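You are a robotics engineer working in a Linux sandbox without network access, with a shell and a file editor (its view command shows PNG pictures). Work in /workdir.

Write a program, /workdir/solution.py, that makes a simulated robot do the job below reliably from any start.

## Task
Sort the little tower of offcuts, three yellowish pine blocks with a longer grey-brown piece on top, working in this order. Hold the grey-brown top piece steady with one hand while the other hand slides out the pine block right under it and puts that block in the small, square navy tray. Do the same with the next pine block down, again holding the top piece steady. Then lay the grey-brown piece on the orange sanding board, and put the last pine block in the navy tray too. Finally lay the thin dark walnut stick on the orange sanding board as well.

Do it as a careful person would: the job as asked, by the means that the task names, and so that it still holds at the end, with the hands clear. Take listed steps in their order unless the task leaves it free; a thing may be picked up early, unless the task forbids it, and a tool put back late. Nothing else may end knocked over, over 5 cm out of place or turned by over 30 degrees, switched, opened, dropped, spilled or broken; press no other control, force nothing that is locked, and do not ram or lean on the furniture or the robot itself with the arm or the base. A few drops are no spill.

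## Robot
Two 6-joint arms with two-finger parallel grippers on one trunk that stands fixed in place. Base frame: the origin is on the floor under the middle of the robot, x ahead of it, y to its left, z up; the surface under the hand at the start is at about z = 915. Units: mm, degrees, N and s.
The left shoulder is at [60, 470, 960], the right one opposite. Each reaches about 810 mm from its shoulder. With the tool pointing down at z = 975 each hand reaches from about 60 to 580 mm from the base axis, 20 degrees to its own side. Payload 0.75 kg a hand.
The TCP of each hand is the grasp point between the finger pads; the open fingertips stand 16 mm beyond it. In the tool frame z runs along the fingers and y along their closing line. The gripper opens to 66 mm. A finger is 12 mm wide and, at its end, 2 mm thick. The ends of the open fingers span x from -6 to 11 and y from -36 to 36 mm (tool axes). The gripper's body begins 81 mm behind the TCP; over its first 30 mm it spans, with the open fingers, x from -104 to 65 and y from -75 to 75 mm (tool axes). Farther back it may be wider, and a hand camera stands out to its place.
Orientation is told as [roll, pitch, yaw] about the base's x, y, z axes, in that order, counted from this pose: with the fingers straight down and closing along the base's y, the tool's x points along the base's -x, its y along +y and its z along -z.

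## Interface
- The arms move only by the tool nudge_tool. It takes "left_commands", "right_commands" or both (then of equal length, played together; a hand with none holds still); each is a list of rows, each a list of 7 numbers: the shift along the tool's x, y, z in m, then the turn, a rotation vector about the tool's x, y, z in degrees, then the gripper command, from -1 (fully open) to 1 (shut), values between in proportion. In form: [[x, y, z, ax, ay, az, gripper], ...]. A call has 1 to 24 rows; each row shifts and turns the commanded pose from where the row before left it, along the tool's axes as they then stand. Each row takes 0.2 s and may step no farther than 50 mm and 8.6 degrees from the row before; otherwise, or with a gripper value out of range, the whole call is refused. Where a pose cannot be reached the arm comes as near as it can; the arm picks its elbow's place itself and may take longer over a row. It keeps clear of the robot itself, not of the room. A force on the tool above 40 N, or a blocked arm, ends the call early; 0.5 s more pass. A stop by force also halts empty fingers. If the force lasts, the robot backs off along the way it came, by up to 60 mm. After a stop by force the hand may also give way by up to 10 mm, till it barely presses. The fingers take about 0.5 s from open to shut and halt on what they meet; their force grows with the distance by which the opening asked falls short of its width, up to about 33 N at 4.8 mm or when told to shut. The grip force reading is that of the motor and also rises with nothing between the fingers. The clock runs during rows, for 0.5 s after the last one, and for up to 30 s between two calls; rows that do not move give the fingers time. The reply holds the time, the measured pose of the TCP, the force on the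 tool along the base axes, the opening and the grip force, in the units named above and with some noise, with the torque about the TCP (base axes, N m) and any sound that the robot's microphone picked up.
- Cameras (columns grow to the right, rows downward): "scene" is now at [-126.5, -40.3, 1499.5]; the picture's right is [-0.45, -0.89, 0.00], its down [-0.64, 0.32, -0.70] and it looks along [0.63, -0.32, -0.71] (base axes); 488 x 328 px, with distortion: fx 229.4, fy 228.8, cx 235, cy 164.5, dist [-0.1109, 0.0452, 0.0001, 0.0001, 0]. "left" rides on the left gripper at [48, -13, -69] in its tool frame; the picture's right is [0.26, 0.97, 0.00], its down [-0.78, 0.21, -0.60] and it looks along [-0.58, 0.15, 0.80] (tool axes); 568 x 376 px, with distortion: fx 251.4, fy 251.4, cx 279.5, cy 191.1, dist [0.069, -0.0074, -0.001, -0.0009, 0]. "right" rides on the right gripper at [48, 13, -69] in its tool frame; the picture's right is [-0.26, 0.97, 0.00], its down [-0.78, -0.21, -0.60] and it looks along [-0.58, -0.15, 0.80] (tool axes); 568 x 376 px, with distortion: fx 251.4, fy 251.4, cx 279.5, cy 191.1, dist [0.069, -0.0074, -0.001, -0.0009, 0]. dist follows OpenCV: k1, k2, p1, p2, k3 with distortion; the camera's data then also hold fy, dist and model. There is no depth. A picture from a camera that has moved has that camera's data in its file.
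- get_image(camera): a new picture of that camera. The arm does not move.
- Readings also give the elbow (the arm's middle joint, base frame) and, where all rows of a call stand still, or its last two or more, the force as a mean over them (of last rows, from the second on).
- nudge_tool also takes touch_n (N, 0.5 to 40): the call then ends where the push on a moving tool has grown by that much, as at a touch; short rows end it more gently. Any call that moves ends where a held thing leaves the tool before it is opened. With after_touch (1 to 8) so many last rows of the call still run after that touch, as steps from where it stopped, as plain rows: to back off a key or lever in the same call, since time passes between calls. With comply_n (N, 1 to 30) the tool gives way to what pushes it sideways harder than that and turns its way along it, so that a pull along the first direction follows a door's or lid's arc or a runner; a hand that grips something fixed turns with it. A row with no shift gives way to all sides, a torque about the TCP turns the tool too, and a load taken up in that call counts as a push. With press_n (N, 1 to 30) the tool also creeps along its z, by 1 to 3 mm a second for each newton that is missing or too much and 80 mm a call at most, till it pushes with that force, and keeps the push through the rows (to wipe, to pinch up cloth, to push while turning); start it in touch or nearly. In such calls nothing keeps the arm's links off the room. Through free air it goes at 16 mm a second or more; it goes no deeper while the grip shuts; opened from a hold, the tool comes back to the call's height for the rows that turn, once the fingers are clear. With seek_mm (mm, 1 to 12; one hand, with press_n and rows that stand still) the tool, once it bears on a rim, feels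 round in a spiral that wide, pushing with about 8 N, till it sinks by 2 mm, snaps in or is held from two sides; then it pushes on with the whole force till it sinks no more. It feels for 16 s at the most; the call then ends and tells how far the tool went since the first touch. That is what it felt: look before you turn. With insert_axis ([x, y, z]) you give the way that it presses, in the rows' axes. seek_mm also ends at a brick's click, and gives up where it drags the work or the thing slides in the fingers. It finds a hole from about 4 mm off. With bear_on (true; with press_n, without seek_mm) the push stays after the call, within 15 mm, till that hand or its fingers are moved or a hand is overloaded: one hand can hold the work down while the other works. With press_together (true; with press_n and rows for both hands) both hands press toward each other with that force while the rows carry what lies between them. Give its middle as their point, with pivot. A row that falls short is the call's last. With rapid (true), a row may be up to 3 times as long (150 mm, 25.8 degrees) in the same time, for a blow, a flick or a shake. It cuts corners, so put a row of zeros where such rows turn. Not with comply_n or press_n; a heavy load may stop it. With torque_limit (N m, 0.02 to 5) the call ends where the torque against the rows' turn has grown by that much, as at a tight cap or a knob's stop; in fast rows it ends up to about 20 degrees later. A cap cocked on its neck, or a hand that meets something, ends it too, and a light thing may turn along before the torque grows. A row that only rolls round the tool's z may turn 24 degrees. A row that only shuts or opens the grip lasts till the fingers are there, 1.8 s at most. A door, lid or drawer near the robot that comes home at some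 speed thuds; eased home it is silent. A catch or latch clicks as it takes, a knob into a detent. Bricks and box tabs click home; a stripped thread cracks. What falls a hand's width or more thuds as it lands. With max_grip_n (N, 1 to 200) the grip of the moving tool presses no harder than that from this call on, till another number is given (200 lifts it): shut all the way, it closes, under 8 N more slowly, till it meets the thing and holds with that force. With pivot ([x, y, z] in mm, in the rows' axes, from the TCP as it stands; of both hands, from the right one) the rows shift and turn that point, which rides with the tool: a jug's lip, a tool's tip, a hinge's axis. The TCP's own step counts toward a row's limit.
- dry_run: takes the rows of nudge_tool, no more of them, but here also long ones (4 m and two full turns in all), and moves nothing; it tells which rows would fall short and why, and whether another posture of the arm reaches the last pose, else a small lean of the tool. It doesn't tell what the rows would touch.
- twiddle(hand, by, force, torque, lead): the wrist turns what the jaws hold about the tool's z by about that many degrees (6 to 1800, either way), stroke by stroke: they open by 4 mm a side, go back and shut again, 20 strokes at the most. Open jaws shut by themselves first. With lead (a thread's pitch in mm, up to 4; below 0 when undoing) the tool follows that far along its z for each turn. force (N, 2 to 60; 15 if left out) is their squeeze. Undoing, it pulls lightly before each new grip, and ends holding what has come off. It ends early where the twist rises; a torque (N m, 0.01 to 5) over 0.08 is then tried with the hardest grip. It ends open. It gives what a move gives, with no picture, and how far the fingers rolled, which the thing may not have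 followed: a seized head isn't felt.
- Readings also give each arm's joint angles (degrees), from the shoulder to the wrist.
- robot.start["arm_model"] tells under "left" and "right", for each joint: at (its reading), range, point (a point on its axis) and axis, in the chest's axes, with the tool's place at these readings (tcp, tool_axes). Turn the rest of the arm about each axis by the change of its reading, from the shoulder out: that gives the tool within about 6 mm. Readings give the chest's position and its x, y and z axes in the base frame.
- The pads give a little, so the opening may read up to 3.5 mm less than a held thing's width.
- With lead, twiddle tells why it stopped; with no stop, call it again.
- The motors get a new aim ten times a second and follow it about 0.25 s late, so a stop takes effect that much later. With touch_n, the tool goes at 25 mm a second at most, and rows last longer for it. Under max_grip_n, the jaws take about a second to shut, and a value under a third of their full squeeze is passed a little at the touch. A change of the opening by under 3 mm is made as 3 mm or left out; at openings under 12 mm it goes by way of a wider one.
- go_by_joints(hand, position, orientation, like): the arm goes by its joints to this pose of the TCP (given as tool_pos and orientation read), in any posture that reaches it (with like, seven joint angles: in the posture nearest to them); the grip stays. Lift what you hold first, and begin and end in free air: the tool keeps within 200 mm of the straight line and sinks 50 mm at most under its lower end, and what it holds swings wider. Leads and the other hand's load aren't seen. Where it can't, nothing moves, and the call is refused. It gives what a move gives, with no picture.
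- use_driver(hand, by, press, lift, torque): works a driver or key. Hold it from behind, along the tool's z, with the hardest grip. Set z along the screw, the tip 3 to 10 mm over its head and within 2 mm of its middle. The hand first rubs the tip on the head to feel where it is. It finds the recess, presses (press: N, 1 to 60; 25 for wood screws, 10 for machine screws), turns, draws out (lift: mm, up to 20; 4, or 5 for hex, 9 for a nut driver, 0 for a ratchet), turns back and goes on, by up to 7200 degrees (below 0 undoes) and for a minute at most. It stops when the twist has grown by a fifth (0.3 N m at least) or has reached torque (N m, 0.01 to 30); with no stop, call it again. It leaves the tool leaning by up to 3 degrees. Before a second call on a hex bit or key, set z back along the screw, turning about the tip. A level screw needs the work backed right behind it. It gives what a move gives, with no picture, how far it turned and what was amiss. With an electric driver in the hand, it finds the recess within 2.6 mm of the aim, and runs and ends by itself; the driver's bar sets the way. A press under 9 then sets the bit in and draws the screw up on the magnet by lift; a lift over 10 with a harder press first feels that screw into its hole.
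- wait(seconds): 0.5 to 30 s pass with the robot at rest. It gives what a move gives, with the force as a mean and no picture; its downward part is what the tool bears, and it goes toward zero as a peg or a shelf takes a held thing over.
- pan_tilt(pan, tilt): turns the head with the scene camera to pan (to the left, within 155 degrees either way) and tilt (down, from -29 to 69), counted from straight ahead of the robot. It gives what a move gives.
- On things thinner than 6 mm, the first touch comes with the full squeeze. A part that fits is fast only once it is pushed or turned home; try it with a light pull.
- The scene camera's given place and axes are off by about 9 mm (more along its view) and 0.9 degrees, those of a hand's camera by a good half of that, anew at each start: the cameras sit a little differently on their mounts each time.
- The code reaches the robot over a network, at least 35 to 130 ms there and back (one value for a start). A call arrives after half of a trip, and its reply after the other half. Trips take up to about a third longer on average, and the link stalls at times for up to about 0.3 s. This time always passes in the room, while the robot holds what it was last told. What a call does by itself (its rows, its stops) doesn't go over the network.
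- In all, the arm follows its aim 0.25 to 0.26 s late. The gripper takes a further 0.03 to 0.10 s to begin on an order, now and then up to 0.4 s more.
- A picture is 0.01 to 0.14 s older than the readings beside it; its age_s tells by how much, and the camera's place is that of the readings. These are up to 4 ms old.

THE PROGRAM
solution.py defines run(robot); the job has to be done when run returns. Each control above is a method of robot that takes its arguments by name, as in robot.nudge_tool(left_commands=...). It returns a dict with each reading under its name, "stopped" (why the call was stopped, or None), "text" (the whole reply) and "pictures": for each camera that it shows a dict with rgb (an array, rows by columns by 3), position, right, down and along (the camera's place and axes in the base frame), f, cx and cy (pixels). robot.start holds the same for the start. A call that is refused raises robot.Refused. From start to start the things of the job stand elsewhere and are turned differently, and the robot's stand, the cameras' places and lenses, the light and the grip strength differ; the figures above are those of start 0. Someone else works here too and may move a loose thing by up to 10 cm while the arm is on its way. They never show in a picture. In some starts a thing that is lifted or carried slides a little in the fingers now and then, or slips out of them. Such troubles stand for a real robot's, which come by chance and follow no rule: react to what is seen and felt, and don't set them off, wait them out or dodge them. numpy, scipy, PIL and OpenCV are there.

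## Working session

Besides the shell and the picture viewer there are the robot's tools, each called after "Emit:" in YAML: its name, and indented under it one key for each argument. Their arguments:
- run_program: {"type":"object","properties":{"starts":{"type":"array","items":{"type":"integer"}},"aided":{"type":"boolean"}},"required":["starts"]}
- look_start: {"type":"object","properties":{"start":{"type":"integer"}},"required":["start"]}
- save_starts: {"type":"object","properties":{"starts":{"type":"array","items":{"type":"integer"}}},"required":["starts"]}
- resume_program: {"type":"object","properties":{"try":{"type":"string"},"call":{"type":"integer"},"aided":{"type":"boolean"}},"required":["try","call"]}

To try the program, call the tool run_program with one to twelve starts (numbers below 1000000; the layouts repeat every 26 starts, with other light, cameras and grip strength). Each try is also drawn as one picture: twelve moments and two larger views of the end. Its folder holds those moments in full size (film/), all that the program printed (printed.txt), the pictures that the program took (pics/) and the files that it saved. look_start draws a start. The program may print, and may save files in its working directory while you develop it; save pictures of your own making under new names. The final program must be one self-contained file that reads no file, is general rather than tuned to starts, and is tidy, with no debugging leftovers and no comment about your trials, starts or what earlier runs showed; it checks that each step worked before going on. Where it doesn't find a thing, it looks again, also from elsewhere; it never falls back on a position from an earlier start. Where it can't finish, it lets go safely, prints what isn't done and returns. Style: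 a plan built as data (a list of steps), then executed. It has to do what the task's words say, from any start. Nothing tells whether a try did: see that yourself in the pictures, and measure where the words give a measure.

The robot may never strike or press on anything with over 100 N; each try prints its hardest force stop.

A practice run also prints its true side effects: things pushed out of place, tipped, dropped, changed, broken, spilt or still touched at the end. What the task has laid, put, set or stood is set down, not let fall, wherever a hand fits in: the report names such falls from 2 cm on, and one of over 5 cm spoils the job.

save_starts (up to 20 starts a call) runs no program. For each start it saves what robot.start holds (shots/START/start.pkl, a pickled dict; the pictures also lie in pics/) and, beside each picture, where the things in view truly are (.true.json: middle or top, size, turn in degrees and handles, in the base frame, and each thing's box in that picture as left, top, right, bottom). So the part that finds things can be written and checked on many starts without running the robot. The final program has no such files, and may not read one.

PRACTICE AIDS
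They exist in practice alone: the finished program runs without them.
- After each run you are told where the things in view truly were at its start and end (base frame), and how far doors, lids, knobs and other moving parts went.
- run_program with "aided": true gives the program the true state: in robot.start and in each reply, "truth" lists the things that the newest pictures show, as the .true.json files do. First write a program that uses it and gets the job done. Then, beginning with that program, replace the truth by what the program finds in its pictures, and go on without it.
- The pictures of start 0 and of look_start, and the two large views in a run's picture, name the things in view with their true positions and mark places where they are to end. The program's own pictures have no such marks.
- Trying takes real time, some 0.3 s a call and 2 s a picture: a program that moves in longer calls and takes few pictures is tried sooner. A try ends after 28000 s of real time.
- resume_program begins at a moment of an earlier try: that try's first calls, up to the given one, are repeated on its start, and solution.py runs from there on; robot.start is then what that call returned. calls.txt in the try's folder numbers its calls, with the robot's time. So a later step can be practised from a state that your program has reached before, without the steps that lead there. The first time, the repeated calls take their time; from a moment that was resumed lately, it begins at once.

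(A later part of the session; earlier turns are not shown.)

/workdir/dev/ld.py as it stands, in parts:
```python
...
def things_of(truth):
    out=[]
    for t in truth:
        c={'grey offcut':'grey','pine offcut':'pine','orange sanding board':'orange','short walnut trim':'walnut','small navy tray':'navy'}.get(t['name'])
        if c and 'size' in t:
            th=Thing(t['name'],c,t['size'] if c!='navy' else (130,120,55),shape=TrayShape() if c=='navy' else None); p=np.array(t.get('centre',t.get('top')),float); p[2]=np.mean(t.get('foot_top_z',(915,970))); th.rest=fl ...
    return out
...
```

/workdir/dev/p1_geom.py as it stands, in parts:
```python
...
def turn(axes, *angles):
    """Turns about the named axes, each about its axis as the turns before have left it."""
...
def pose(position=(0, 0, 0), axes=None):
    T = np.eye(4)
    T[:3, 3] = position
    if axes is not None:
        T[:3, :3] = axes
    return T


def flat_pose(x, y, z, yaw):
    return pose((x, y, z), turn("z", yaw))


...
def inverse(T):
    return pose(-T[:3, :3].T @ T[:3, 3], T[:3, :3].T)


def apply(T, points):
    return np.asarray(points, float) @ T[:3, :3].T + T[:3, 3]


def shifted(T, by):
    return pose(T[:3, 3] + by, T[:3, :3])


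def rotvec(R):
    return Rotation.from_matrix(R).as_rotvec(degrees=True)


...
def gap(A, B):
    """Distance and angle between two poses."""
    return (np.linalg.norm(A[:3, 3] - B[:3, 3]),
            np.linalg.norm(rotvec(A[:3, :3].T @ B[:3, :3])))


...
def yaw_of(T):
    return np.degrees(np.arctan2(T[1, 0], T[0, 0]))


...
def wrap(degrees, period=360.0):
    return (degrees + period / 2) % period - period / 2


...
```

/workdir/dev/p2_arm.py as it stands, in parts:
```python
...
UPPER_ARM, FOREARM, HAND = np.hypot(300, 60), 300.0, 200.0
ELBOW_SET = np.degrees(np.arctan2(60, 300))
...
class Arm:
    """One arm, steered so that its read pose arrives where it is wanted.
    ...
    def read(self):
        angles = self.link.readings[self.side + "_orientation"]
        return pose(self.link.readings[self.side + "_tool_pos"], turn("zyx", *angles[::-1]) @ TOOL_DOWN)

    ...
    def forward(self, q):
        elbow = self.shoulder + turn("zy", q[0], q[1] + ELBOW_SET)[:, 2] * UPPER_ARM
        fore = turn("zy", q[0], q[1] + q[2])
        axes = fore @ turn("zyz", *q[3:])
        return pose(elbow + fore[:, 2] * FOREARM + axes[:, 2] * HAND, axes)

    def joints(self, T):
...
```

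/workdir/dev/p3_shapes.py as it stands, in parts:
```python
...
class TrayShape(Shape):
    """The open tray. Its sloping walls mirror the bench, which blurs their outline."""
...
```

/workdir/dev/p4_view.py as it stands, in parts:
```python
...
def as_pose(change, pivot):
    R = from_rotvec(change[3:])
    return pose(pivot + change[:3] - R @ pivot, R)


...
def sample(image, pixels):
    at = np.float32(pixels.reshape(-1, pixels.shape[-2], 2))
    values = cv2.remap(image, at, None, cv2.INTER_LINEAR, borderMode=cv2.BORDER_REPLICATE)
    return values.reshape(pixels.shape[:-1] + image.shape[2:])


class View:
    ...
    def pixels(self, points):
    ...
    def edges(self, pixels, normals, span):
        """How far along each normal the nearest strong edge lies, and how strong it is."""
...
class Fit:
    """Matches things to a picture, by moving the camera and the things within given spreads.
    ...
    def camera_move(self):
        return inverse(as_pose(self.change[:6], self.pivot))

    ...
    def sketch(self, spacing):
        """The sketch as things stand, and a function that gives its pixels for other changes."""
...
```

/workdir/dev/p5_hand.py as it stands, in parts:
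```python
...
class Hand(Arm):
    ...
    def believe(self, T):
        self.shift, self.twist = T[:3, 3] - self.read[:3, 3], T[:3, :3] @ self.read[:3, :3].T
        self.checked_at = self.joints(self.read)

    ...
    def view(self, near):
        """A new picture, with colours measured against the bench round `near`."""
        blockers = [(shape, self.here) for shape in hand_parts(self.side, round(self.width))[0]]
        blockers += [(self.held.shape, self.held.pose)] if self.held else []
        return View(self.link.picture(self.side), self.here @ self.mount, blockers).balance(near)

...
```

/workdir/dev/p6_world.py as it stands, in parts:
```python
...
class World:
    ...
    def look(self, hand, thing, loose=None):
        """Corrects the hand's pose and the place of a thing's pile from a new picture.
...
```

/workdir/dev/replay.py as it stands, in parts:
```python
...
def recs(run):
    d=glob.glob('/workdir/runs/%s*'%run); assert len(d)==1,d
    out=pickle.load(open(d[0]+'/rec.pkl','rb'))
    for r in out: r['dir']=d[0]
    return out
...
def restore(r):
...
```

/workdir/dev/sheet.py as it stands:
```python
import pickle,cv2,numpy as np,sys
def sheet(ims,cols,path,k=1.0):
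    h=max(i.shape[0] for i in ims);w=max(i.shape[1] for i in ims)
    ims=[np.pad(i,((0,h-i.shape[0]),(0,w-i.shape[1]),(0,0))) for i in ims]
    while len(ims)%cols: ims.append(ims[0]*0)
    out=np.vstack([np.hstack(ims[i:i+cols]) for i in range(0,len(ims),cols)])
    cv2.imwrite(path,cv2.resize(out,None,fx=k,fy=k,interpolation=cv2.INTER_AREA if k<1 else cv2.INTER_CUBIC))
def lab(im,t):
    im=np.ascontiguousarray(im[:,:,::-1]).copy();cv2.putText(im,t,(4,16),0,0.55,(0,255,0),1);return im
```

View /workdir/v/s.png

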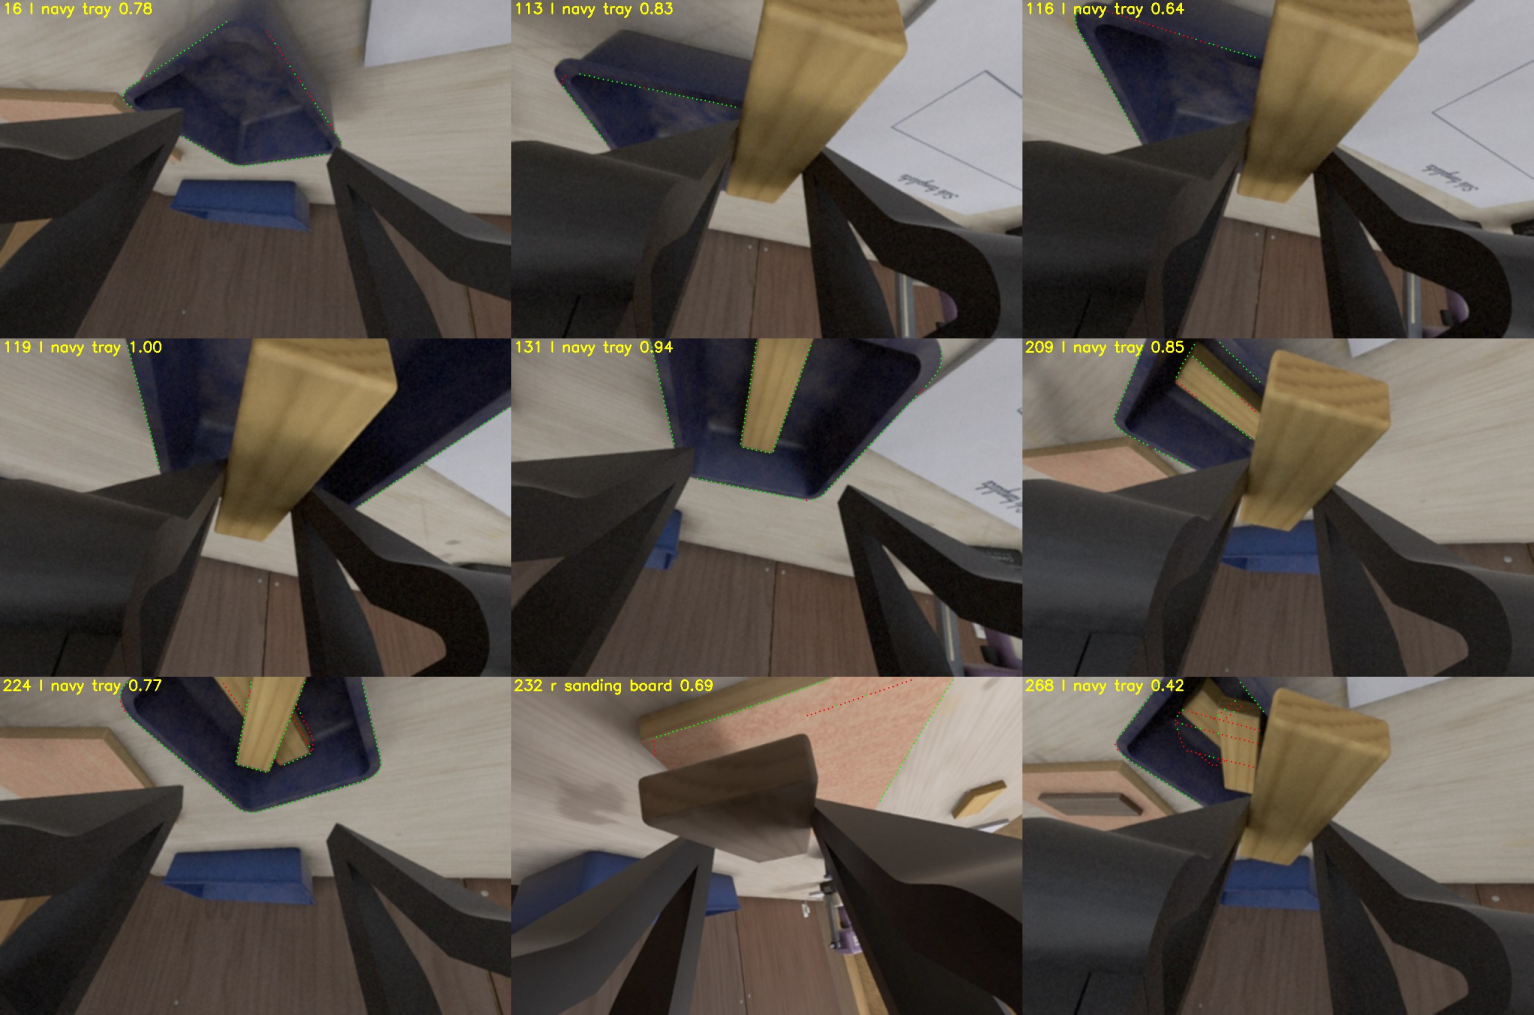

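```bash
cd /workdir; cat > /tmp/b.py <<'EOF'
exec(open('/workdir/dev/replay.py').read())
def truth_pose(th,truth):
    name = {'grey': 'grey offcut', 'pine': 'pine offcut', 'orange': 'orange sanding board', 'walnut': 'short walnut trim', 'navy': 'small navy tray'}[th.colour]
    for t in truth:
        if t['name']==name and 'centre' in t and (th.colour!='pine' or sorted(np.round(t['size']))==sorted(th.size)):
            p=np.array(t['centre'],float);p[2]=np.mean(t['foot_top_z']);y=t['yaw']+(90 if th.colour=='orange' else 0)
            if th.pose is not None and abs(wrap(y-yaw_of(th.pose)))>90:y+=180
            return flat_pose(*p,y)
out=[]
for run in sys.argv[2:]:
  R=recs(run);J={e['call']:e for e in pickle.load(open(R[0]['dir']+'/joints.pkl','rb'))}
  for r in R:
    j,h,t,l=restore(r)
    pile=j.pile(t);T=truth_pose(pile[0],r['truth'])
    if T is None: continue
    try: f=j.look(h,t,l)
    except Trouble: pass
    move=T@inverse(pile[0].pose)
    H=move@h.here
    for x in j.things:
        if not x.holder:
            Tx=truth_pose(x,r['truth'])
            if Tx is not None:x.rest=Tx
    h.believe(H)
    v=h.view(t.place);things=[x for x in pile]
    f=Fit(v,H[:3,3],np.array([3,3,3,1.5,1.5,1.5]),[(things,np.zeros(6))],[x for x in j.things if x.holder is not h]).run((4,3,2,2))
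    sk,pr=f.sketch(3.5)
    if len(sk.points)<30 or f.overall<0.72: continue
    px=pr(f.change+np.vstack([np.zeros(12),0.05*np.eye(12)[:6]]))
    off,st=v.edges(px[0],sk.normals,2);Jm=((px[1:]-px[0])*sk.normals).sum(-1).T/0.05
    w=np.clip(st-.25,0,1)/(1+(off/.7)**2)*min(1,40/len(off))
    info=Jm.T@(w[:,None]*Jm)
    last=max(c for c in J if c<r['call'] and J[c]['side']==h.side)
    ways=[J[c] for c in sorted(J) if c<r['call'] and J[c]['side']==h.side]
    way=np.zeros(6)
    for a,b in zip(ways,ways[1:]): way=np.clip(way+(b['q']-a['q'])/0.3,-1,1)
    out.append(dict(run=run,call=r['call'],side=h.side,thing=t.name,read=h.read,true=f.camera_move@H,info=info,way=way,q=h.joints(h.read),held=bool(h.held),overall=f.overall))
pickle.dump(out,open(sys.argv[1],'wb'));print(len(out))
EOF
export OMP_NUM_THREADS=1; (python /tmp/b.py /tmp/b0.pkl 011_start0 & python /tmp/b.py /tmp/b1.pkl 011_start1; wait)
cat > /tmp/c.py <<'EOF'
exec(open('/workdir/dev/ld.py').read())
D=[e for f in sys.argv[1:] for e in pickle.load(open(f,'rb'))]
for run in sorted({e['run'] for e in D}):
  for side in('left',):
    for e in D:
        if e['run']==run and e['side']==side:
            a=Arm(None,side);sd=np.sqrt(np.diag(np.linalg.inv(e['info']+np.eye(6)*1e-3)))
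            print(run[-2:],side[0],'%3d'%e['call'],e['thing'][:4],np.round(e['q']).astype(int),'dp',e['true'][:3,3]-e['read'][:3,3],'dr',rotvec(e['true'][:3,:3]@e['read'][:3,:3].T),'dq',a.joints(e['true'])-e['q'],'sd%.1f %.1f'%(sd[:3].max(),sd[3:].max()))
EOF
python /tmp/c.py /tmp/b1.pkl
```

```text
41
38
t1 l  13 bott [-52 -11 114   0  41   1] dp [-4.   4.5  3.7] dr [-1.4  1.4  0.5] dq [ 0.8 -1.4  0.8 -2.7  0.4  1.2] sd1.7 0.6
t1 l  16 navy [-37   4  98   2  44  -1] dp [ 4.5 -0.6 -1.5] dr [-1.8  1.3  0.3] dq [ 1.2  0.8 -0.7 -3.3 -0.1  1.9] sd1.3 0.4
t1 l  44 top  [-23   3 116 -75  58 111] dp [ 7.5 10.2  9.8] dr [-3.  -0.9  2.5] dq [ 2.2 -1.2  1.5 -3.7  0.4  2.8] sd5.1 4.1
t1 l  47 top  [-29  12 116 -81  54 118] dp [10.7  8.   7.5] dr [-3.2 -0.4  2.6] dq [ 2.  -0.4  1.2 -4.5  0.8  3.5] sd1.5 1.5
t1 l  51 top  [-32  15 115 -84  51 120] dp [11.3  7.4  7. ] dr [-3.  -0.4  2.8] dq [ 1.8 -0.4  1.2 -4.5  0.7  3.4] sd1.1 1.9
t1 l  57 top  [-32  15 115 -84  52 120] dp [11.2  7.5  6.8] dr [-2.9 -0.3  2.6] dq [ 1.9 -0.3  1.1 -4.3  0.8  3.3] sd1.1 1.9
t1 l  65 top  [-25   9 121 -80  57 121] dp [11.3  6.9  7.7] dr [-2.8 -0.7  2.2] dq [ 2.  -0.1  0.4 -3.3  1.   2.6] sd1.1 0.7
t1 l  69 top  [-37   9 105 -40  51  77] dp [2.7 5.6 8.5] dr [-2.3  0.   1.3] dq [ 1.5 -1.5  1.3 -2.9 -0.2  1.9] sd0.8 0.7
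t1 l  73 top  [-37  12 104 -42  48  78] dp [4.9 4.2 6.9] dr [-2.6  0.6  1.3] dq [ 1.7 -0.7  0.8 -3.6  0.1  2.4] sd0.4 0.8
t1 l  81 top  [-37  11 104 -42  49  78] dp [4.  5.1 7.6] dr [-2.4  0.7  1.7] dq [ 1.6 -1.1  1.1 -3.3 -0.   1.6] sd0.8 0.7
t1 l  96 top  [-33   3 102 -20  64  64] dp [-0.9  0.1  9.7] dr [-1.   0.4  0.8] dq [ 0.4 -0.8 -0.7 -0.9  1.1 -0.6] sd2.2 1.4
t1 l 100 top  [-36   8 104 -23  55  65] dp [2.3 1.7 6.1] dr [-1.8  1.4  1.2] dq [ 1.4 -0.3 -0.4 -2.6  1.1  0.8] sd0.6 1.4
t1 l 103 top  [-38  11 104 -23  51  64] dp [2.5 2.3 4.9] dr [-2.4  1.8  1.2] dq [ 1.7 -0.3  0.1 -3.7  0.8  1.9] sd0.5 1.5
t1 l 106 top  [-38  11 104 -24  51  65] dp [2.6 1.6 5. ] dr [-2.5  0.9  1.1] dq [ 1.5 -0.6  0.6 -3.5 -0.1  2.1] sd0.4 1.3
t1 l 113 navy [-51  14  82  27  74 -67] dp [-15.9  10.7   0.4] dr [-2.4  3.1 -1.4] dq [ 1.  -4.   4.5 -4.3 -1.6  2.5] sd27.1 9.3
t1 l 119 navy [-46  38  47  27  81 -61] dp [-4.6  6.4 -6.6] dr [-3.4  1.8 -1.1] dq [ 1.5 -3.8  7.1 -3.9 -5.1  0.3] sd31.3 17.6
t1 l 131 navy [-49  32  52  28  84 -62] dp [-1.6  5.1 -9. ] dr [-1.8  1.2 -1.9] dq [ 1.1 -2.7  5.7 -2.4 -4.4  0.9] sd1.2 0.6
t1 l 149 midd [-24   0 118 -72  53 105] dp [10.3  3.6  6.4] dr [-3.7 -0.5  0.7] dq [ 2.   1.  -0.1 -4.8  1.8  4.2] sd3.9 2.1
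t1 l 152 midd [-31  10 117 -78  49 113] dp [9.8 7.7 7.8] dr [-2.3 -0.2  2.3] dq [ 1.9 -0.7  0.8 -3.1  0.5  2.1] sd1.0 0.7
t1 l 157 midd [-33  15 115 -82  48 118] dp [10.5  7.6  7.1] dr [-2.7 -0.4  2.5] dq [ 1.8 -0.6  1.2 -4.3  0.6  3.4] sd0.9 1.8
t1 l 164 midd [-34  15 115 -82  47 118] dp [10.5  7.9  6.6] dr [-2.7 -0.4  2.6] dq [ 1.9 -0.5  1.3 -4.5  0.6  3.5] sd0.9 2.0
t1 l 172 midd [-27  10 119 -77  54 118] dp [9.8 7.3 8.2] dr [-2.  -0.5  2.3] dq [ 1.8 -0.7  0.6 -2.5  0.3  1.6] sd1.1 0.8
t1 l 176 midd [-36  11 105 -42  51  82] dp [3.6 4.1 7.4] dr [-2.7 -0.   1.2] dq [ 1.5 -1.1  1.2 -3.5 -0.4  2.7] sd0.6 1.0
t1 l 179 midd [-37  13 105 -43  48  82] dp [4.8 3.7 6.5] dr [-2.7 -0.3  1.2] dq [ 1.4 -1.   1.3 -3.8 -0.7  3.2] sd0.6 0.8
t1 l 194 midd [-32   3 103 -26  62  69] dp [-0.1  0.6 10.5] dr [-1.   0.3  1. ] dq [ 0.4 -0.9 -0.6 -0.7  1.  -0.9] sd2.6 1.6
t1 l 198 midd [-34   9 105 -29  54  72] dp [2.7 2.5 6. ] dr [-2.7  0.4  1.2] dq [ 1.5 -0.9  0.9 -3.5 -0.3  2.2] sd0.6 1.2
t1 l 202 midd [-37  12 105 -30  50  72] dp [3.2 2.9 5.7] dr [-2.7  0.5  1.2] dq [ 1.6 -0.8  0.9 -3.7 -0.3  2.5] sd0.4 0.9
t1 l 209 navy [-30  10  85  -7  56  18] dp [ 4.5  0.1 -3.7] dr [-3.7  1.8 -1. ] dq [ 2.3  0.8  0.  -6.4 -0.4  4.5] sd2.7 0.7
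t1 l 212 navy [-40  25  65   7  62  -5] dp [ 3.1  1.4 -4.1] dr [-1.5  1.8 -1. ] dq [ 1.4  0.6 -0.5 -3.6  0.1  2.7] sd1.8 0.7
t1 l 224 navy [-39  15  76   6  59  -6] dp [ 3.6  0.4 -4.2] dr [-1.7  1.4 -0.9] dq [ 1.4  0.5 -0.1 -3.6 -0.6  2.7] sd1.5 0.6
t1 l 253 bott [-42  10  93 -22  58  53] dp [-0.5  2.7 10.5] dr [-1.1  0.9  0.3] dq [ 0.8 -0.9 -0.5 -1.5  1.5  0.2] sd3.2 1.8
t1 l 257 bott [-45  19  90 -25  52  57] dp [2.  3.7 6.1] dr [-2.4  0.9  0.4] dq [ 1.4 -1.   1.1 -3.5 -0.3  2.6] sd0.9 1.2
t1 l 261 bott [-47  22  89 -23  50  55] dp [2.2 3.7 5.5] dr [-2.3  1.1  0.6] dq [ 1.4 -0.9  1.1 -3.6 -0.3  2.6] sd0.3 1.0
```

```bash
cd /workdir; cat > /tmp/c.py <<'EOF'
exec(open('/workdir/dev/ld.py').read())
from scipy.optimize import least_squares
np.set_printoptions(precision=2)
D=[e for f in sys.argv[1:] for e in pickle.load(open(f,'rb'))]
def torque(a,q):
    T=a.forward(q);out=lambda p:(p-a.shoulder)[:2]@[np.cos(np.radians(q[0])),np.sin(np.radians(q[0]))]
    el=UPPER_ARM*np.sin(np.radians(q[1]+ELBOW_SET));wr=out(T[:3,3]-T[:3,2]*HAND);hd=out(T[:3,3]-T[:3,2]*HAND/2)
    w=np.array([-T[1,2],T[0,2],0])@turn('zyz',q[0],q[1]+q[2],q[3])
    return np.array([0,(0.45*el+0.55*(wr+hd)/2)/300,((wr+hd)/2-el)/300,w[2],w[1],0])
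def model(a,e,p,use):
    q=e['q']+p[:6]+p[6:12]*torque(a,e['q'])*use[0]+p[12:18]*e['way']*use[1]
    q=q+use[3]*(p[24:30]*np.sin(np.radians(e['q']))+p[30:36]*np.cos(np.radians(e['q'])))
    T=a.forward(q)@as_pose(p[18:24]*use[2],np.zeros(3))
    return shifted(T,p[36:39]*use[4])
prior=np.r_[[2]*6,[1]*6,[.5]*6,[1.5]*3,[.6]*3,[1]*12,[3]*3]
for run in sorted({e['run'] for e in D}):
  for side in('left','right'):
    E=[e for e in D if e['run']==run and e['side']==side];a=Arm(None,side)
    Ls=[np.linalg.cholesky(np.linalg.inv(np.linalg.inv(e['info']+1e-4*np.eye(6))+np.diag([.5,.5,.5,.15,.15,.15])**2)).T for e in E]
    for use in((0,0,0,0,0),(0,0,1,0,0),(1,0,1,0,0),(0,1,1,0,0),(1,1,1,0,0),(1,1,1,1,0),(1,1,1,0,1),(1,1,1,1,1)):
        def raw(p):
            return [np.r_[(M:=model(a,e,p,use))[:3,3]-e['true'][:3,3],rotvec(M[:3,:3]@e['true'][:3,:3].T)] for e in E]
        def res(p): return np.concatenate([L@r for L,r in zip(Ls,raw(p))]+[p/prior])
        s=least_squares(res,np.zeros(39),loss='soft_l1',f_scale=2)
        p=s.x;print(run,side,len(E),use,'chi2/n %.2f'%(np.mean(s.fun[:-39]**2)),'off',p[:6],*(['sag',p[7:11]] if use[0] else []),*(['bl',p[12:18]] if use[1] else []),*(['m',p[18:24]] if use==(1,1,1,0,0) else []))
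EOF
python /tmp/c.py /tmp/b0.pkl /tmp/b1.pkl
```

```text
011_start0 left 26 (0, 0, 0, 0, 0) chi2/n 1040.79 off [ 0.58 -0.1   0.16 -0.51  0.38  3.25]
011_start0 left 26 (0, 0, 1, 0, 0) chi2/n 1040.66 off [ 0.4   0.02  0.15 -0.55  0.44  2.8 ]
011_start0 left 26 (1, 0, 1, 0, 0) chi2/n 1035.21 off [ 0.45 -0.25  1.52 -1.12  0.62  3.19] sag [ 0.19 -1.29  0.03 -0.52]
011_start0 left 26 (0, 1, 1, 0, 0) chi2/n 1030.71 off [ 0.32 -0.1   0.3  -0.64  0.3   2.96] bl [-0.09 -0.04 -0.07 -0.05 -0.12 -0.47]
011_start0 left 26 (1, 1, 1, 0, 0) chi2/n 1023.97 off [ 0.36 -0.05  0.96 -1.06  0.44  3.4 ] sag [ 0.03 -0.68 -0.4  -0.69] bl [-0.08 -0.04 -0.06 -0.05 -0.12 -0.53] m [ 1.06  2.53 -1.36 -0.08  0.48  0.24]
011_start0 left 26 (1, 1, 1, 1, 0) chi2/n 993.13 off [ 0.87 -0.37 -4.13  0.46 -0.82  2.42] sag [-0.18  0.32  1.12 -0.24] bl [-0.07 -0.06 -0.   -0.04 -0.08 -0.67]
011_start0 left 26 (1, 1, 1, 0, 1) chi2/n 1021.11 off [ 0.26  0.16  1.05 -1.12  0.38  3.43] sag [-0.03 -0.69 -0.24 -0.68] bl [-0.08 -0.04 -0.05 -0.05 -0.13 -0.56]
011_start0 left 26 (1, 1, 1, 1, 1) chi2/n 993.85 off [ 0.74  0.05 -5.18  0.11 -0.71  2.38] sag [ 0.08  0.41  1.26 -0.11] bl [-0.07 -0.04  0.01 -0.03 -0.07 -0.69]
011_start0 right 12 (0, 0, 0, 0, 0) chi2/n 0.88 off [-0.48 -0.1  -0.02  1.1   0.28 -3.1 ]
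011_start0 right 12 (0, 0, 1, 0, 0) chi2/n 0.56 off [-0.49 -0.23 -0.11  1.14  0.4  -2.98]
011_start0 right 12 (1, 0, 1, 0, 0) chi2/n 0.54 off [-0.48 -0.33  0.2   1.13  0.3  -2.98] sag [ 0.07 -0.27  0.19  0.42]
011_start0 right 12 (0, 1, 1, 0, 0) chi2/n 0.53 off [-0.5  -0.24 -0.08  1.12  0.37 -2.99] bl [ 0.03 -0.03 -0.01 -0.01  0.03  0.03]
011_start0 right 12 (1, 1, 1, 0, 0) chi2/n 0.51 off [-0.49 -0.3   0.31  1.11  0.32 -2.98] sag [ 0.05 -0.36  0.12  0.24] bl [ 0.02 -0.03 -0.01 -0.01  0.03  0.02] m [ 1.03  0.1   1.52  0.05 -0.34 -0.22]
011_start0 right 12 (1, 1, 1, 1, 0) chi2/n 0.43 off [-0.35  0.33  0.4   1.33 -0.08 -2.72] sag [-0.25 -0.37 -0.39 -0.11] bl [ 0.01 -0.03  0.   -0.03  0.01 -0.01]
011_start0 right 12 (1, 1, 1, 0, 1) chi2/n 0.47 off [-0.31 -0.46  0.38  1.16  0.36 -2.87] sag [ 0.13 -0.51 -0.06  0.4 ] bl [ 0.02 -0.03 -0.01 -0.02  0.01  0.01]
011_start0 right 12 (1, 1, 1, 1, 1) chi2/n 0.40 off [-0.24 -0.07  0.65  1.16  0.   -2.62] sag [-0.17 -0.39 -0.31  0.01] bl [ 0.01 -0.02  0.   -0.04  0.   -0.01]
011_start1 left 33 (0, 0, 0, 0, 0) chi2/n 4.99 off [ 1.41 -0.75  0.9  -3.51 -0.4   2.39]
011_start1 left 33 (0, 0, 1, 0, 0) chi2/n 3.36 off [ 1.54  0.45 -0.08 -3.4   0.21  2.18]
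011_start1 left 33 (1, 0, 1, 0, 0) chi2/n 2.68 off [ 1.48 -0.67  0.03 -3.47 -0.11  2.23] sag [ 0.86  0.28 -0.12 -0.4 ]
011_start1 left 33 (0, 1, 1, 0, 0) chi2/n 2.88 off [ 1.58  0.39  0.11 -3.47  0.11  2.26] bl [-0.01 -0.16 -0.06 -0.19  0.01 -0.24]
011_start1 left 33 (1, 1, 1, 0, 0) chi2/n 2.49 off [ 1.48 -0.57  0.18 -3.47 -0.16  2.26] sag [ 0.75  0.22 -0.24 -0.4 ] bl [ 0.01 -0.1  -0.03 -0.13 -0.01 -0.19] m [-0.78 -1.58 -3.55  0.13 -0.2   0.18]
011_start1 left 33 (1, 1, 1, 1, 0) chi2/n 2.23 off [ 1.3  -0.78  1.34 -3.01  1.28  2.34] sag [ 0.84 -0.22 -0.34 -0.21] bl [-0.03 -0.08 -0.06 -0.13 -0.04 -0.14]
011_start1 left 33 (1, 1, 1, 0, 1) chi2/n 2.08 off [ 0.88  0.5  -0.39 -3.47 -0.47  1.84] sag [0.37 0.59 0.55 0.12] bl [-0.02 -0.08 -0.   -0.07 -0.01 -0.22]
011_start1 left 33 (1, 1, 1, 1, 1) chi2/n 1.92 off [ 0.33 -0.53  0.27 -3.22  0.37  1.94] sag [1.   0.95 0.01 0.19] bl [-0.01 -0.06 -0.03 -0.06 -0.02 -0.18]
011_start1 right 8 (0, 0, 0, 0, 0) chi2/n 0.50 off [ 0.67  0.06 -0.12 -1.68 -0.19 -3.76]
011_start1 right 8 (0, 0, 1, 0, 0) chi2/n 0.35 off [ 0.88  0.08 -0.34 -2.52 -0.15 -2.84]
011_start1 right 8 (1, 0, 1, 0, 0) chi2/n 0.26 off [ 0.87 -0.58 -0.   -2.33  0.01 -2.87] sag [ 0.58 -0.34  0.3  -0.51]
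011_start1 right 8 (0, 1, 1, 0, 0) chi2/n 0.30 off [ 0.82  0.18 -0.57 -2.49  0.13 -2.84] bl [ 0.01 -0.    0.04  0.02  0.03  0.01]
011_start1 right 8 (1, 1, 1, 0, 0) chi2/n 0.24 off [ 0.82 -0.64 -0.27 -2.36  0.23 -2.84] sag [ 0.7  -0.28  0.31 -0.3 ] bl [ 0.   -0.02  0.02  0.    0.01 -0.02] m [ 0.55  0.09 -0.08 -0.16 -0.62 -0.21]
011_start1 right 8 (1, 1, 1, 1, 0) chi2/n 0.20 off [ 0.66 -0.15 -0.24 -1.76  0.17 -2.53] sag [ 0.28 -0.18  0.2  -0.18] bl [-0.   -0.03  0.04 -0.01  0.01 -0.03]
011_start1 right 8 (1, 1, 1, 0, 1) chi2/n 0.23 off [ 0.78 -0.52 -0.41 -2.35  0.36 -2.86] sag [ 0.66 -0.32  0.16 -0.47] bl [ 0.   -0.02  0.03  0.    0.01 -0.02]
011_start1 right 8 (1, 1, 1, 1, 1) chi2/n 0.20 off [ 0.71 -0.03 -0.43 -1.79  0.21 -2.45] sag [ 0.29 -0.23  0.13 -0.18] bl [-0.   -0.03  0.04 -0.    0.02 -0.02]
```

```bash
cd /workdir; cat >> /tmp/c.py <<'EOF'
EOF
python - <<'EOF'
s=open('/tmp/c.py').read()
s=s.replace("D=[e for f in sys.argv[1:] for e in pickle.load(open(f,'rb'))]","D=[e for f in sys.argv[1:] for e in pickle.load(open(f,'rb')) if gap(e['true'],e['read'])[0]<30]")
s=s.replace("for side in('left','right')","for side in('left',)").replace("((0,0,0,0,0),(0,0,1,0,0),(1,0,1,0,0),(0,1,1,0,0),(1,1,1,0,0),(1,1,1,1,0),(1,1,1,0,1),(1,1,1,1,1))","((0,0,1,0,0),(1,1,1,0,0),(1,0,1,0,0))")
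s+='''
    for e,r,L in zip(E,raw(p),Ls):
        I=L.T@L;rs=np.linalg.solve(I+np.diag([.25]*3+[2]*3),I@r)
        print('   %3d'%e['call'],e['thing'][:4],'H' if e['held'] else ' ',np.round(e['q']).astype(int),'chi %.1f'%np.mean((L@r)**2),np.round(rs,1),np.round(e['way']).astype(int))
'''
open('/tmp/c2.py','w').write(s)
EOF
python /tmp/c2.py /tmp/b0.pkl /tmp/b1.pkl | cut -c1-190
```

```text
011_start0 left 25 (0, 0, 1, 0, 0) chi2/n 551.39 off [ 0.44  0.03  0.04 -0.55  0.44  2.62]
011_start0 left 25 (1, 1, 1, 0, 0) chi2/n 544.82 off [ 0.53  0.66  0.53 -0.73  0.6   2.86] sag [-0.51 -0.58 -0.26 -0.23] bl [-0.03 -0.05 -0.09 -0.03 -0.01 -0.22] m [ 0.63  0.78 -0.99  0.19  
011_start0 left 25 (1, 0, 1, 0, 0) chi2/n 549.40 off [ 0.56  0.43  1.24 -0.83  0.77  2.89] sag [-0.18 -1.45 -0.15 -0.25]
    13 bott   [-60   2  99   1  44   0] chi 0.5 [ 1.  -0.8 -0.5 -0.1  0.2 -0. ] [-1  1  1  1 -1  1]
    42 top    [-36  12 108 -87  49 110] chi 0.3 [-0.4 -0.6  0.1 -0.1 -0.1  0.3] [-1  1  1 -1 -1  0]
    45 top    [-41  20 105 -89  43 112] chi 0.1 [-0.3  0.1  0.2  0.1 -0.2  0. ] [-1  1 -1  0 -1  0]
    48 top    [-43  23 103 -91  41 114] chi 0.3 [-0.5  0.3  0.2  0.1 -0.2  0.1] [-1  1 -1  0 -1  0]
    56 top    [-37  16 111 -89  46 116] chi 0.4 [-0.   0.5  0.4  0.3 -0.1 -0.1] [ 1 -1  1  1  1 -1]
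    60 top    [-46  19  89 -37  48  61] chi 0.3 [ 0.6 -0.5 -0.2 -0.2  0.  -0.3] [-1  1 -1  1 -1 -1]
    67 top    [-47  22  89 -38  44  62] chi 0.7 [ 0.6 -0.8  0.1  0.1  0.2 -0.3] [-1  1  0  0 -1  0]
    82 top    [-40  10  95 -33  55  63] chi 2.4 [ 0.2  0.4 -2.1 -0.8 -0.1 -0.3] [-1  1  1 -1 -1  1]
    86 top    [-43  16  96 -36  47  65] chi 1.9 [-0.1  0.5 -0.6 -0.9  0.2 -0.5] [-1  1  1 -1  0  1]
    89 top    [-44  20  95 -38  45  67] chi 0.7 [ 0.   0.8  0.2  0.1  0.3 -0.1] [-1  1 -1 -1  0  1]
    99 navy H [-35  45  38 -24  68  43] chi 13709.9 [-37.4  -8.3  -5.9  13.8  -7.3  68.3] [-1  1  1  1 -1 -1]
   120 midd   [-39  11 108 -81  42 104] chi 1.3 [-0.2 -0.  -1.6 -0.5 -0.1  0.3] [-1  1  1 -1 -1  0]
   123 midd   [-42  20 103 -85  41 109] chi 0.6 [-0.1 -0.7 -0.5 -0.5 -0.2  0. ] [-1  1 -1  0 -1 -1]
   126 midd   [-44  24 101 -87  39 110] chi 0.4 [-0.6  0.1  0.2 -0.  -0.   0.1] [-1  1 -1  0 -1 -1]
   134 midd   [-44  24 101 -87  40 110] chi 7.8 [-0.7 -0.4 -0.1  0.  -0.1  1.8] [-1  1 -1 -1  1  0]
   142 midd   [-38  18 108 -86  44 112] chi 0.2 [ 0.3  0.1 -0.3 -0.2 -0.1 -0. ] [ 1 -1  1  1  1 -1]
   146 midd   [-46  21  90 -39  45  63] chi 0.8 [ 0.8 -0.9  0.1 -0.   0.3 -0.3] [-1  1 -1  1 -1 -1]
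   150 midd   [-47  24  88 -40  42  65] chi 1.0 [ 0.6 -0.7  0.4 -0.   0.4 -0.4] [-1  1 -1 -1 -1  1]
   153 midd   [-47  24  88 -41  44  66] chi 1.0 [ 0.7 -0.7  0.3  0.   0.5 -0.3] [ 0  1 -1 -1  1  1]
   168 midd   [-41  11  94 -31  54  61] chi 2.3 [ 0.5 -0.2 -2.4 -0.7 -0.1 -0.2] [-1  1  1 -1 -1  1]
   172 midd   [-43  17  94 -35  48  64] chi 0.4 [ 0.5  0.2 -0.4  0.   0.1 -0.2] [-1  1  1 -1 -1  1]
   175 midd   [-45  21  93 -36  45  64] chi 0.3 [ 0.1  0.5  0.1  0.1  0.2 -0.1] [-1  1 -1  0 -1  1]
   227 bott   [-50  25  75 -28  54  50] chi 1.1 [ 0.1 -0.1 -1.3 -0.7  0.1 -0. ] [-1  1  1 -1 -1  1]
   231 bott   [-51  31  73 -29  51  49] chi 0.1 [-0.   0.1  0.3  0.   0.1  0.1] [-1  1 -1 -1 -1  0]
   234 bott   [-53  34  71 -28  49  48] chi 0.4 [-0.2  0.2  0.7  0.1  0.1  0. ] [-1  1 -1  1  0 -1]
011_start1 left 33 (0, 0, 1, 0, 0) chi2/n 3.36 off [ 1.54  0.45 -0.08 -3.4   0.21  2.18]
011_start1 left 33 (1, 1, 1, 0, 0) chi2/n 2.49 off [ 1.48 -0.57  0.18 -3.47 -0.16  2.26] sag [ 0.75  0.22 -0.24 -0.4 ] bl [ 0.01 -0.1  -0.03 -0.13 -0.01 -0.19] m [-0.78 -1.58 -3.55  0.13 -0.
011_start1 left 33 (1, 0, 1, 0, 0) chi2/n 2.68 off [ 1.48 -0.67  0.03 -3.47 -0.11  2.23] sag [ 0.86  0.28 -0.12 -0.4 ]
    13 bott   [-52 -11 114   0  41   1] chi 3.7 [ 2.1 -2.   0.2 -0.1 -0.2  0. ] [-1  1  1 -1 -1  1]
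    16 navy   [-37   4  98   2  44  -1] chi 13.1 [-4.1  3.2  1.8 -0.1 -0.3 -0.1] [ 1  1 -1  0  1 -1]
    44 top    [-23   3 116 -75  58 111] chi 0.4 [ 0.3 -1.3 -0.3 -0.1  0.   0. ] [ 0  1  1 -1 -1  1]
    47 top    [-29  12 116 -81  54 118] chi 0.1 [-0.1  0.1  0.1  0.2 -0.  -0. ] [-1  1  0 -1 -1  1]
    51 top    [-32  15 115 -84  51 120] chi 0.3 [ 0.   0.6  0.2  0.1 -0.  -0.1] [-1  1 -1 -1 -1  0]
    57 top    [-32  15 115 -84  52 120] chi 0.2 [ 0.1  0.5  0.3  0.1 -0.1  0. ] [-1  1 -1  1  0 -1]
    65 top    [-25   9 121 -80  57 121] chi 0.8 [-0.8  0.4  0.7  0.1 -0.1  0.3] [ 1 -1  1  1  1 -1]
    69 top    [-37   9 105 -40  51  77] chi 1.5 [ 1.2 -1.7 -1.2 -0.2  0.2 -0.1] [-1  1 -1  0 -1 -1]
    73 top    [-37  12 104 -42  48  78] chi 0.3 [ 0.2 -0.4 -0.6  0.   0.  -0.1] [ 0  1 -1  0  1  1]
    81 top    [-37  11 104 -42  49  78] chi 1.3 [ 0.8 -1.  -1.1 -0.1 -0.1 -0.4] [ 0  0 -1 -1  1  1]
    96 top    [-33   3 102 -20  64  64] chi 3.1 [-0.2 -0.4 -2.4 -1.  -0.1 -0.3] [-1  1  1 -1 -1  1]
   100 top    [-36   8 104 -23  55  65] chi 1.7 [-0.7 -0.3 -0.7 -0.6 -0.1 -0.4] [-1  1  1 -1 -1  1]
   103 top    [-38  11 104 -23  51  64] chi 0.6 [-0.4 -0.4 -0.2 -0.1 -0.1 -0.3] [-1  1  1  0 -1 -1]
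   106 top    [-38  11 104 -24  51  65] chi 0.5 [-0.6  0.4 -0.   0.   0.1 -0.2] [ 1  1  1 -1  0  1]
   113 navy H [-51  14  82  27  74 -67] chi 15.3 [ 3.4  1.1  3.2  0.5 -0.1  0.2] [-1  1 -1  1  0 -1]
   119 navy H [-46  38  47  27  81 -61] chi 2.4 [ 0.3 -1.4 -0.  -0.3  0.4  0. ] [ 1  1 -1 -1  1  1]
   131 navy   [-49  32  52  28  84 -62] chi 7.9 [ 1.8 -2.7  1.4  0.4  1.4  0.4] [-1 -1  1  0  1 -1]
   149 midd   [-24   0 118 -72  53 105] chi 1.5 [-1.1  1.8  0.   0.   0.2  0.5] [ 1  1  1  0 -1  1]
   152 midd   [-31  10 117 -78  49 113] chi 0.1 [ 0.  -0.4 -0.  -0.1 -0.1  0. ] [-1  1  0 -1 -1  1]
   157 midd   [-33  15 115 -82  48 118] chi 0.1 [ 0.3  0.1 -0.2  0.1  0.1 -0. ] [-1  1 -1  1  0 -1]
   164 midd   [-34  15 115 -82  47 118] chi 0.1 [ 0.2 -0.2  0.1  0.   0.1 -0.1] [-1  1 -1  1 -1 -1]
   172 midd   [-27  10 119 -77  54 118] chi 0.7 [ 0.1 -0.2  0.1 -0.5  0.   0.1] [ 1 -1  1  1  1 -1]
   176 midd   [-36  11 105 -42  51  82] chi 0.9 [ 1.1 -0.5 -0.5  0.   0.2  0.1] [-1  1 -1 -1 -1 -1]
   179 midd   [-37  13 105 -43  48  82] chi 0.5 [ 0.5  0.1 -0.3  0.2  0.4  0.1] [-1  1 -1 -1 -1  0]
   194 midd   [-32   3 103 -26  62  69] chi 2.4 [-0.  -0.6 -2.3 -0.8 -0.1 -0.3] [-1  1  1 -1  0  1]
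   198 midd   [-34   9 105 -29  54  72] chi 0.5 [-0.3 -0.5 -0.1  0.   0.1 -0.3] [-1  1  1 -1 -1  1]
   202 midd   [-37  12 105 -30  50  72] chi 0.3 [-0.2 -0.4 -0.3  0.1  0.2 -0.1] [-1  1  1 -1 -1  1]
   209 navy H [-30  10  85  -7  56  18] chi 4.4 [-3.   1.4  1.6  0.4 -0.5  0.4] [ 1  1 -1  0 -1 -1]
   212 navy H [-40  25  65   7  62  -5] chi 4.9 [-1.8  1.3  1.1 -0.2  0.2  0.3] [-1  1 -1  1  1 -1]
   224 navy   [-39  15  76   6  59  -6] chi 8.5 [-2.7  1.8  2.7 -0.1  0.3  0.2] [ 0 -1  1  0  1  0]
   253 bott   [-42  10  93 -22  58  53] chi 2.6 [ 0.5 -0.7 -3.  -0.4 -0.2  0.1] [-1  1  1  0  0  0]
   257 bott   [-45  19  90 -25  52  57] chi 3.1 [ 0.8 -0.6 -2.1  0.2  0.1  0.2] [-1  1 -1  0 -1  1]
   261 bott   [-47  22  89 -23  50  55] chi 4.5 [ 1.1 -0.4 -2.3  0.2  0.1  0.1] [-1  1 -1  1 -1 -1]
```

```bash
cd /workdir; grep "navy tray " runs/011_start0/log.txt | grep look | cut -c1-170; cat > /tmp/c3.py <<'EOF'
src=open('/tmp/c.py').read().split("for run in sorted")[0]
sys=__import__('sys');sys.argv=['','/tmp/b0.pkl','/tmp/b1.pkl']
exec(src);exec(open('/workdir/dev/replay.py').read())
exec(open('/tmp/b.py').read().split("out=[]")[0].split("\n",1)[1])
ims=[]
for run,calls in(('011_start0',None),('011_start1',None)):
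    E=[e for e in D if e['run']==run and e['side']=='left' and e['thing'][:4]!='navy'];a=Arm(None,'left');use=(1,0,1,0,0)
    Ls=[np.linalg.cholesky(np.linalg.inv(np.linalg.inv(e['info']+1e-4*np.eye(6))+np.diag([.5,.5,.5,.15,.15,.15])**2)).T for e in E]
    def res(p): return np.concatenate([L@np.r_[(M:=model(a,e,p,use))[:3,3]-e['true'][:3,3],rotvec(M[:3,:3]@e['true'][:3,:3].T)] for L,e in zip(Ls,E)]+[p/prior])
    p=least_squares(res,np.zeros(39),loss='soft_l1',f_scale=2).x;print(p[:24])
    for r in recs(run):
        j,h,t,l=restore(r)
        if t is not j.tray or h.held: continue
        h.believe(model(a,dict(q=h.joints(h.read),way=np.zeros(6)),p,use));v=h.view(t.place)
        T=truth_pose(t,r['truth'])@pose((0,0,27.5))
        g=np.mgrid[-90:90:0.4,-90:90:0.4].transpose(1,2,0)
        P=apply(T,np.dstack([g,0*g[...,0]]))
        im=(255*(sample(v.rgb,v.pixels(P)).clip(0,255)/255)**.55).astype('uint8').copy()
        ring=TrayShape.ring(133,122,12,0)
        cv2.polylines(im,[cv2.convexHull(np.int32((ring[:,1::-1]+90)*2.5))],True,(0,255,0),1)
        ims.append(lab(im,str(r['call'])+' h%.0f'%(v.eye[2,3]-970)))
sheet(ims[:8],4,'/workdir/v/s.png',0.85)
EOF
python /tmp/c3.py
```

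```text
[16 26s]  look l navy tray  n1 q0.72 nav0.72/124 corr [ 0.   0.3 -0.5] [ 1.9 -0.5  0.5] | err nav[-0.5  1.6  0.5] y89.7
[96 149s]  look l navy tray  n2 q0.89 nav0.89/107 corr [ 1.4 -7.9 -3.1] [ 0.9  2.3 -2.5] | err nav[-0.6  2.   0.5] y89.8 top[-0.2 -8.9 -2.9] y-1.6
[99 154s]  look l navy tray  n2 q0.76 nav0.76/99 corr [1.8 1.4 5.2] [-0.4 -0.7  0.8] | err nav[-1.1  1.6  0.5] y89.4 top[ 1.3 -7.   2.5] y-0.8
[111 172s]  look l navy tray  n1 q0.81 nav0.75/158 top0.98/62 corr [-2.1  6.9  1.8] [ 0.4 -0.8  0. ] | err nav[-0.5 -2.5  0.5] y89.4 top[-0.7 -2.1  0. ] y-0.9
[182 265s]  look l navy tray  n7 q0.64 nav0.69/101 top0.53/44 corr [ 3.4 -0.7  7.8] [ 3.   2.6 -1.7] | err nav[-3.  -2.9  0.5] y-88.7 mid[ 0.9 -0.7  7.4] y-1.3
[185 272s]  look l navy tray  n2 q0.78 nav0.82/103 top0.66/39 corr [-4.5  5.1 -5.4] [-1.3 -1.   1.2] | err nav[-2.1 -4.   0.5] y-89.1 mid[-3.8  5.   3.2] y-0.1
[197 290s]  look l navy tray  n1 q0.87 nav0.85/124 top0.78/18 mid0.95/59 corr [-1.7  1.5  2.2] [-0.5 -1.   0.3] | err nav[-1.5 -4.6  0.5] y-89.5 mid[-3.5  5.5  1.4] y0.1
[241 363s]  look l navy tray  n7 q0.67 nav0.70/85 top0.41/39 mid0.82/58 corr [-6.3  4.2  6.9] [2.8 0.6 0.8] | err nav[-1.2 -4.8  0.5] y-89.5 bot[-8.8  4.4  8.1] y0.8
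[244 371s]  look l navy tray  n3 q0.74 nav0.75/98 top0.08/10 mid0.82/65 corr [ 5.1  1.7 -5.2] [-1.5  0.3 -0.4] | err nav[-1.5 -4.9  0.5] y-89.5 bot[-3.8  4.7  2.9] y0.8
[256 389s]  look l navy tray  n6 q0.68 nav0.72/123 top0.34/29 mid0.63/60 bot0.91/33 corr [ 1.3 -2.   1.9] [ 0.6 -1.   0.2] | err nav[ 7.2 -7.   0.5] y89.5 bot[4.1 2.1 1.5
[ 0.5  0.   0.8 -0.7  0.7  2.6  0.   0.1 -0.9  0.2 -0.   0.  -0.  -0.  -0.  -0.  -0.   0.   0.5  1.2 -1.7  0.   0.2  0.2]
[ 1.3 -0.5  0.6 -3.5  0.1  1.8  0.   0.4 -0.5  0.1 -0.  -0.  -0.   0.  -0.   0.  -0.   0.   1.8 -0.3 -3.5 -0.1 -0.1  0.1]
```

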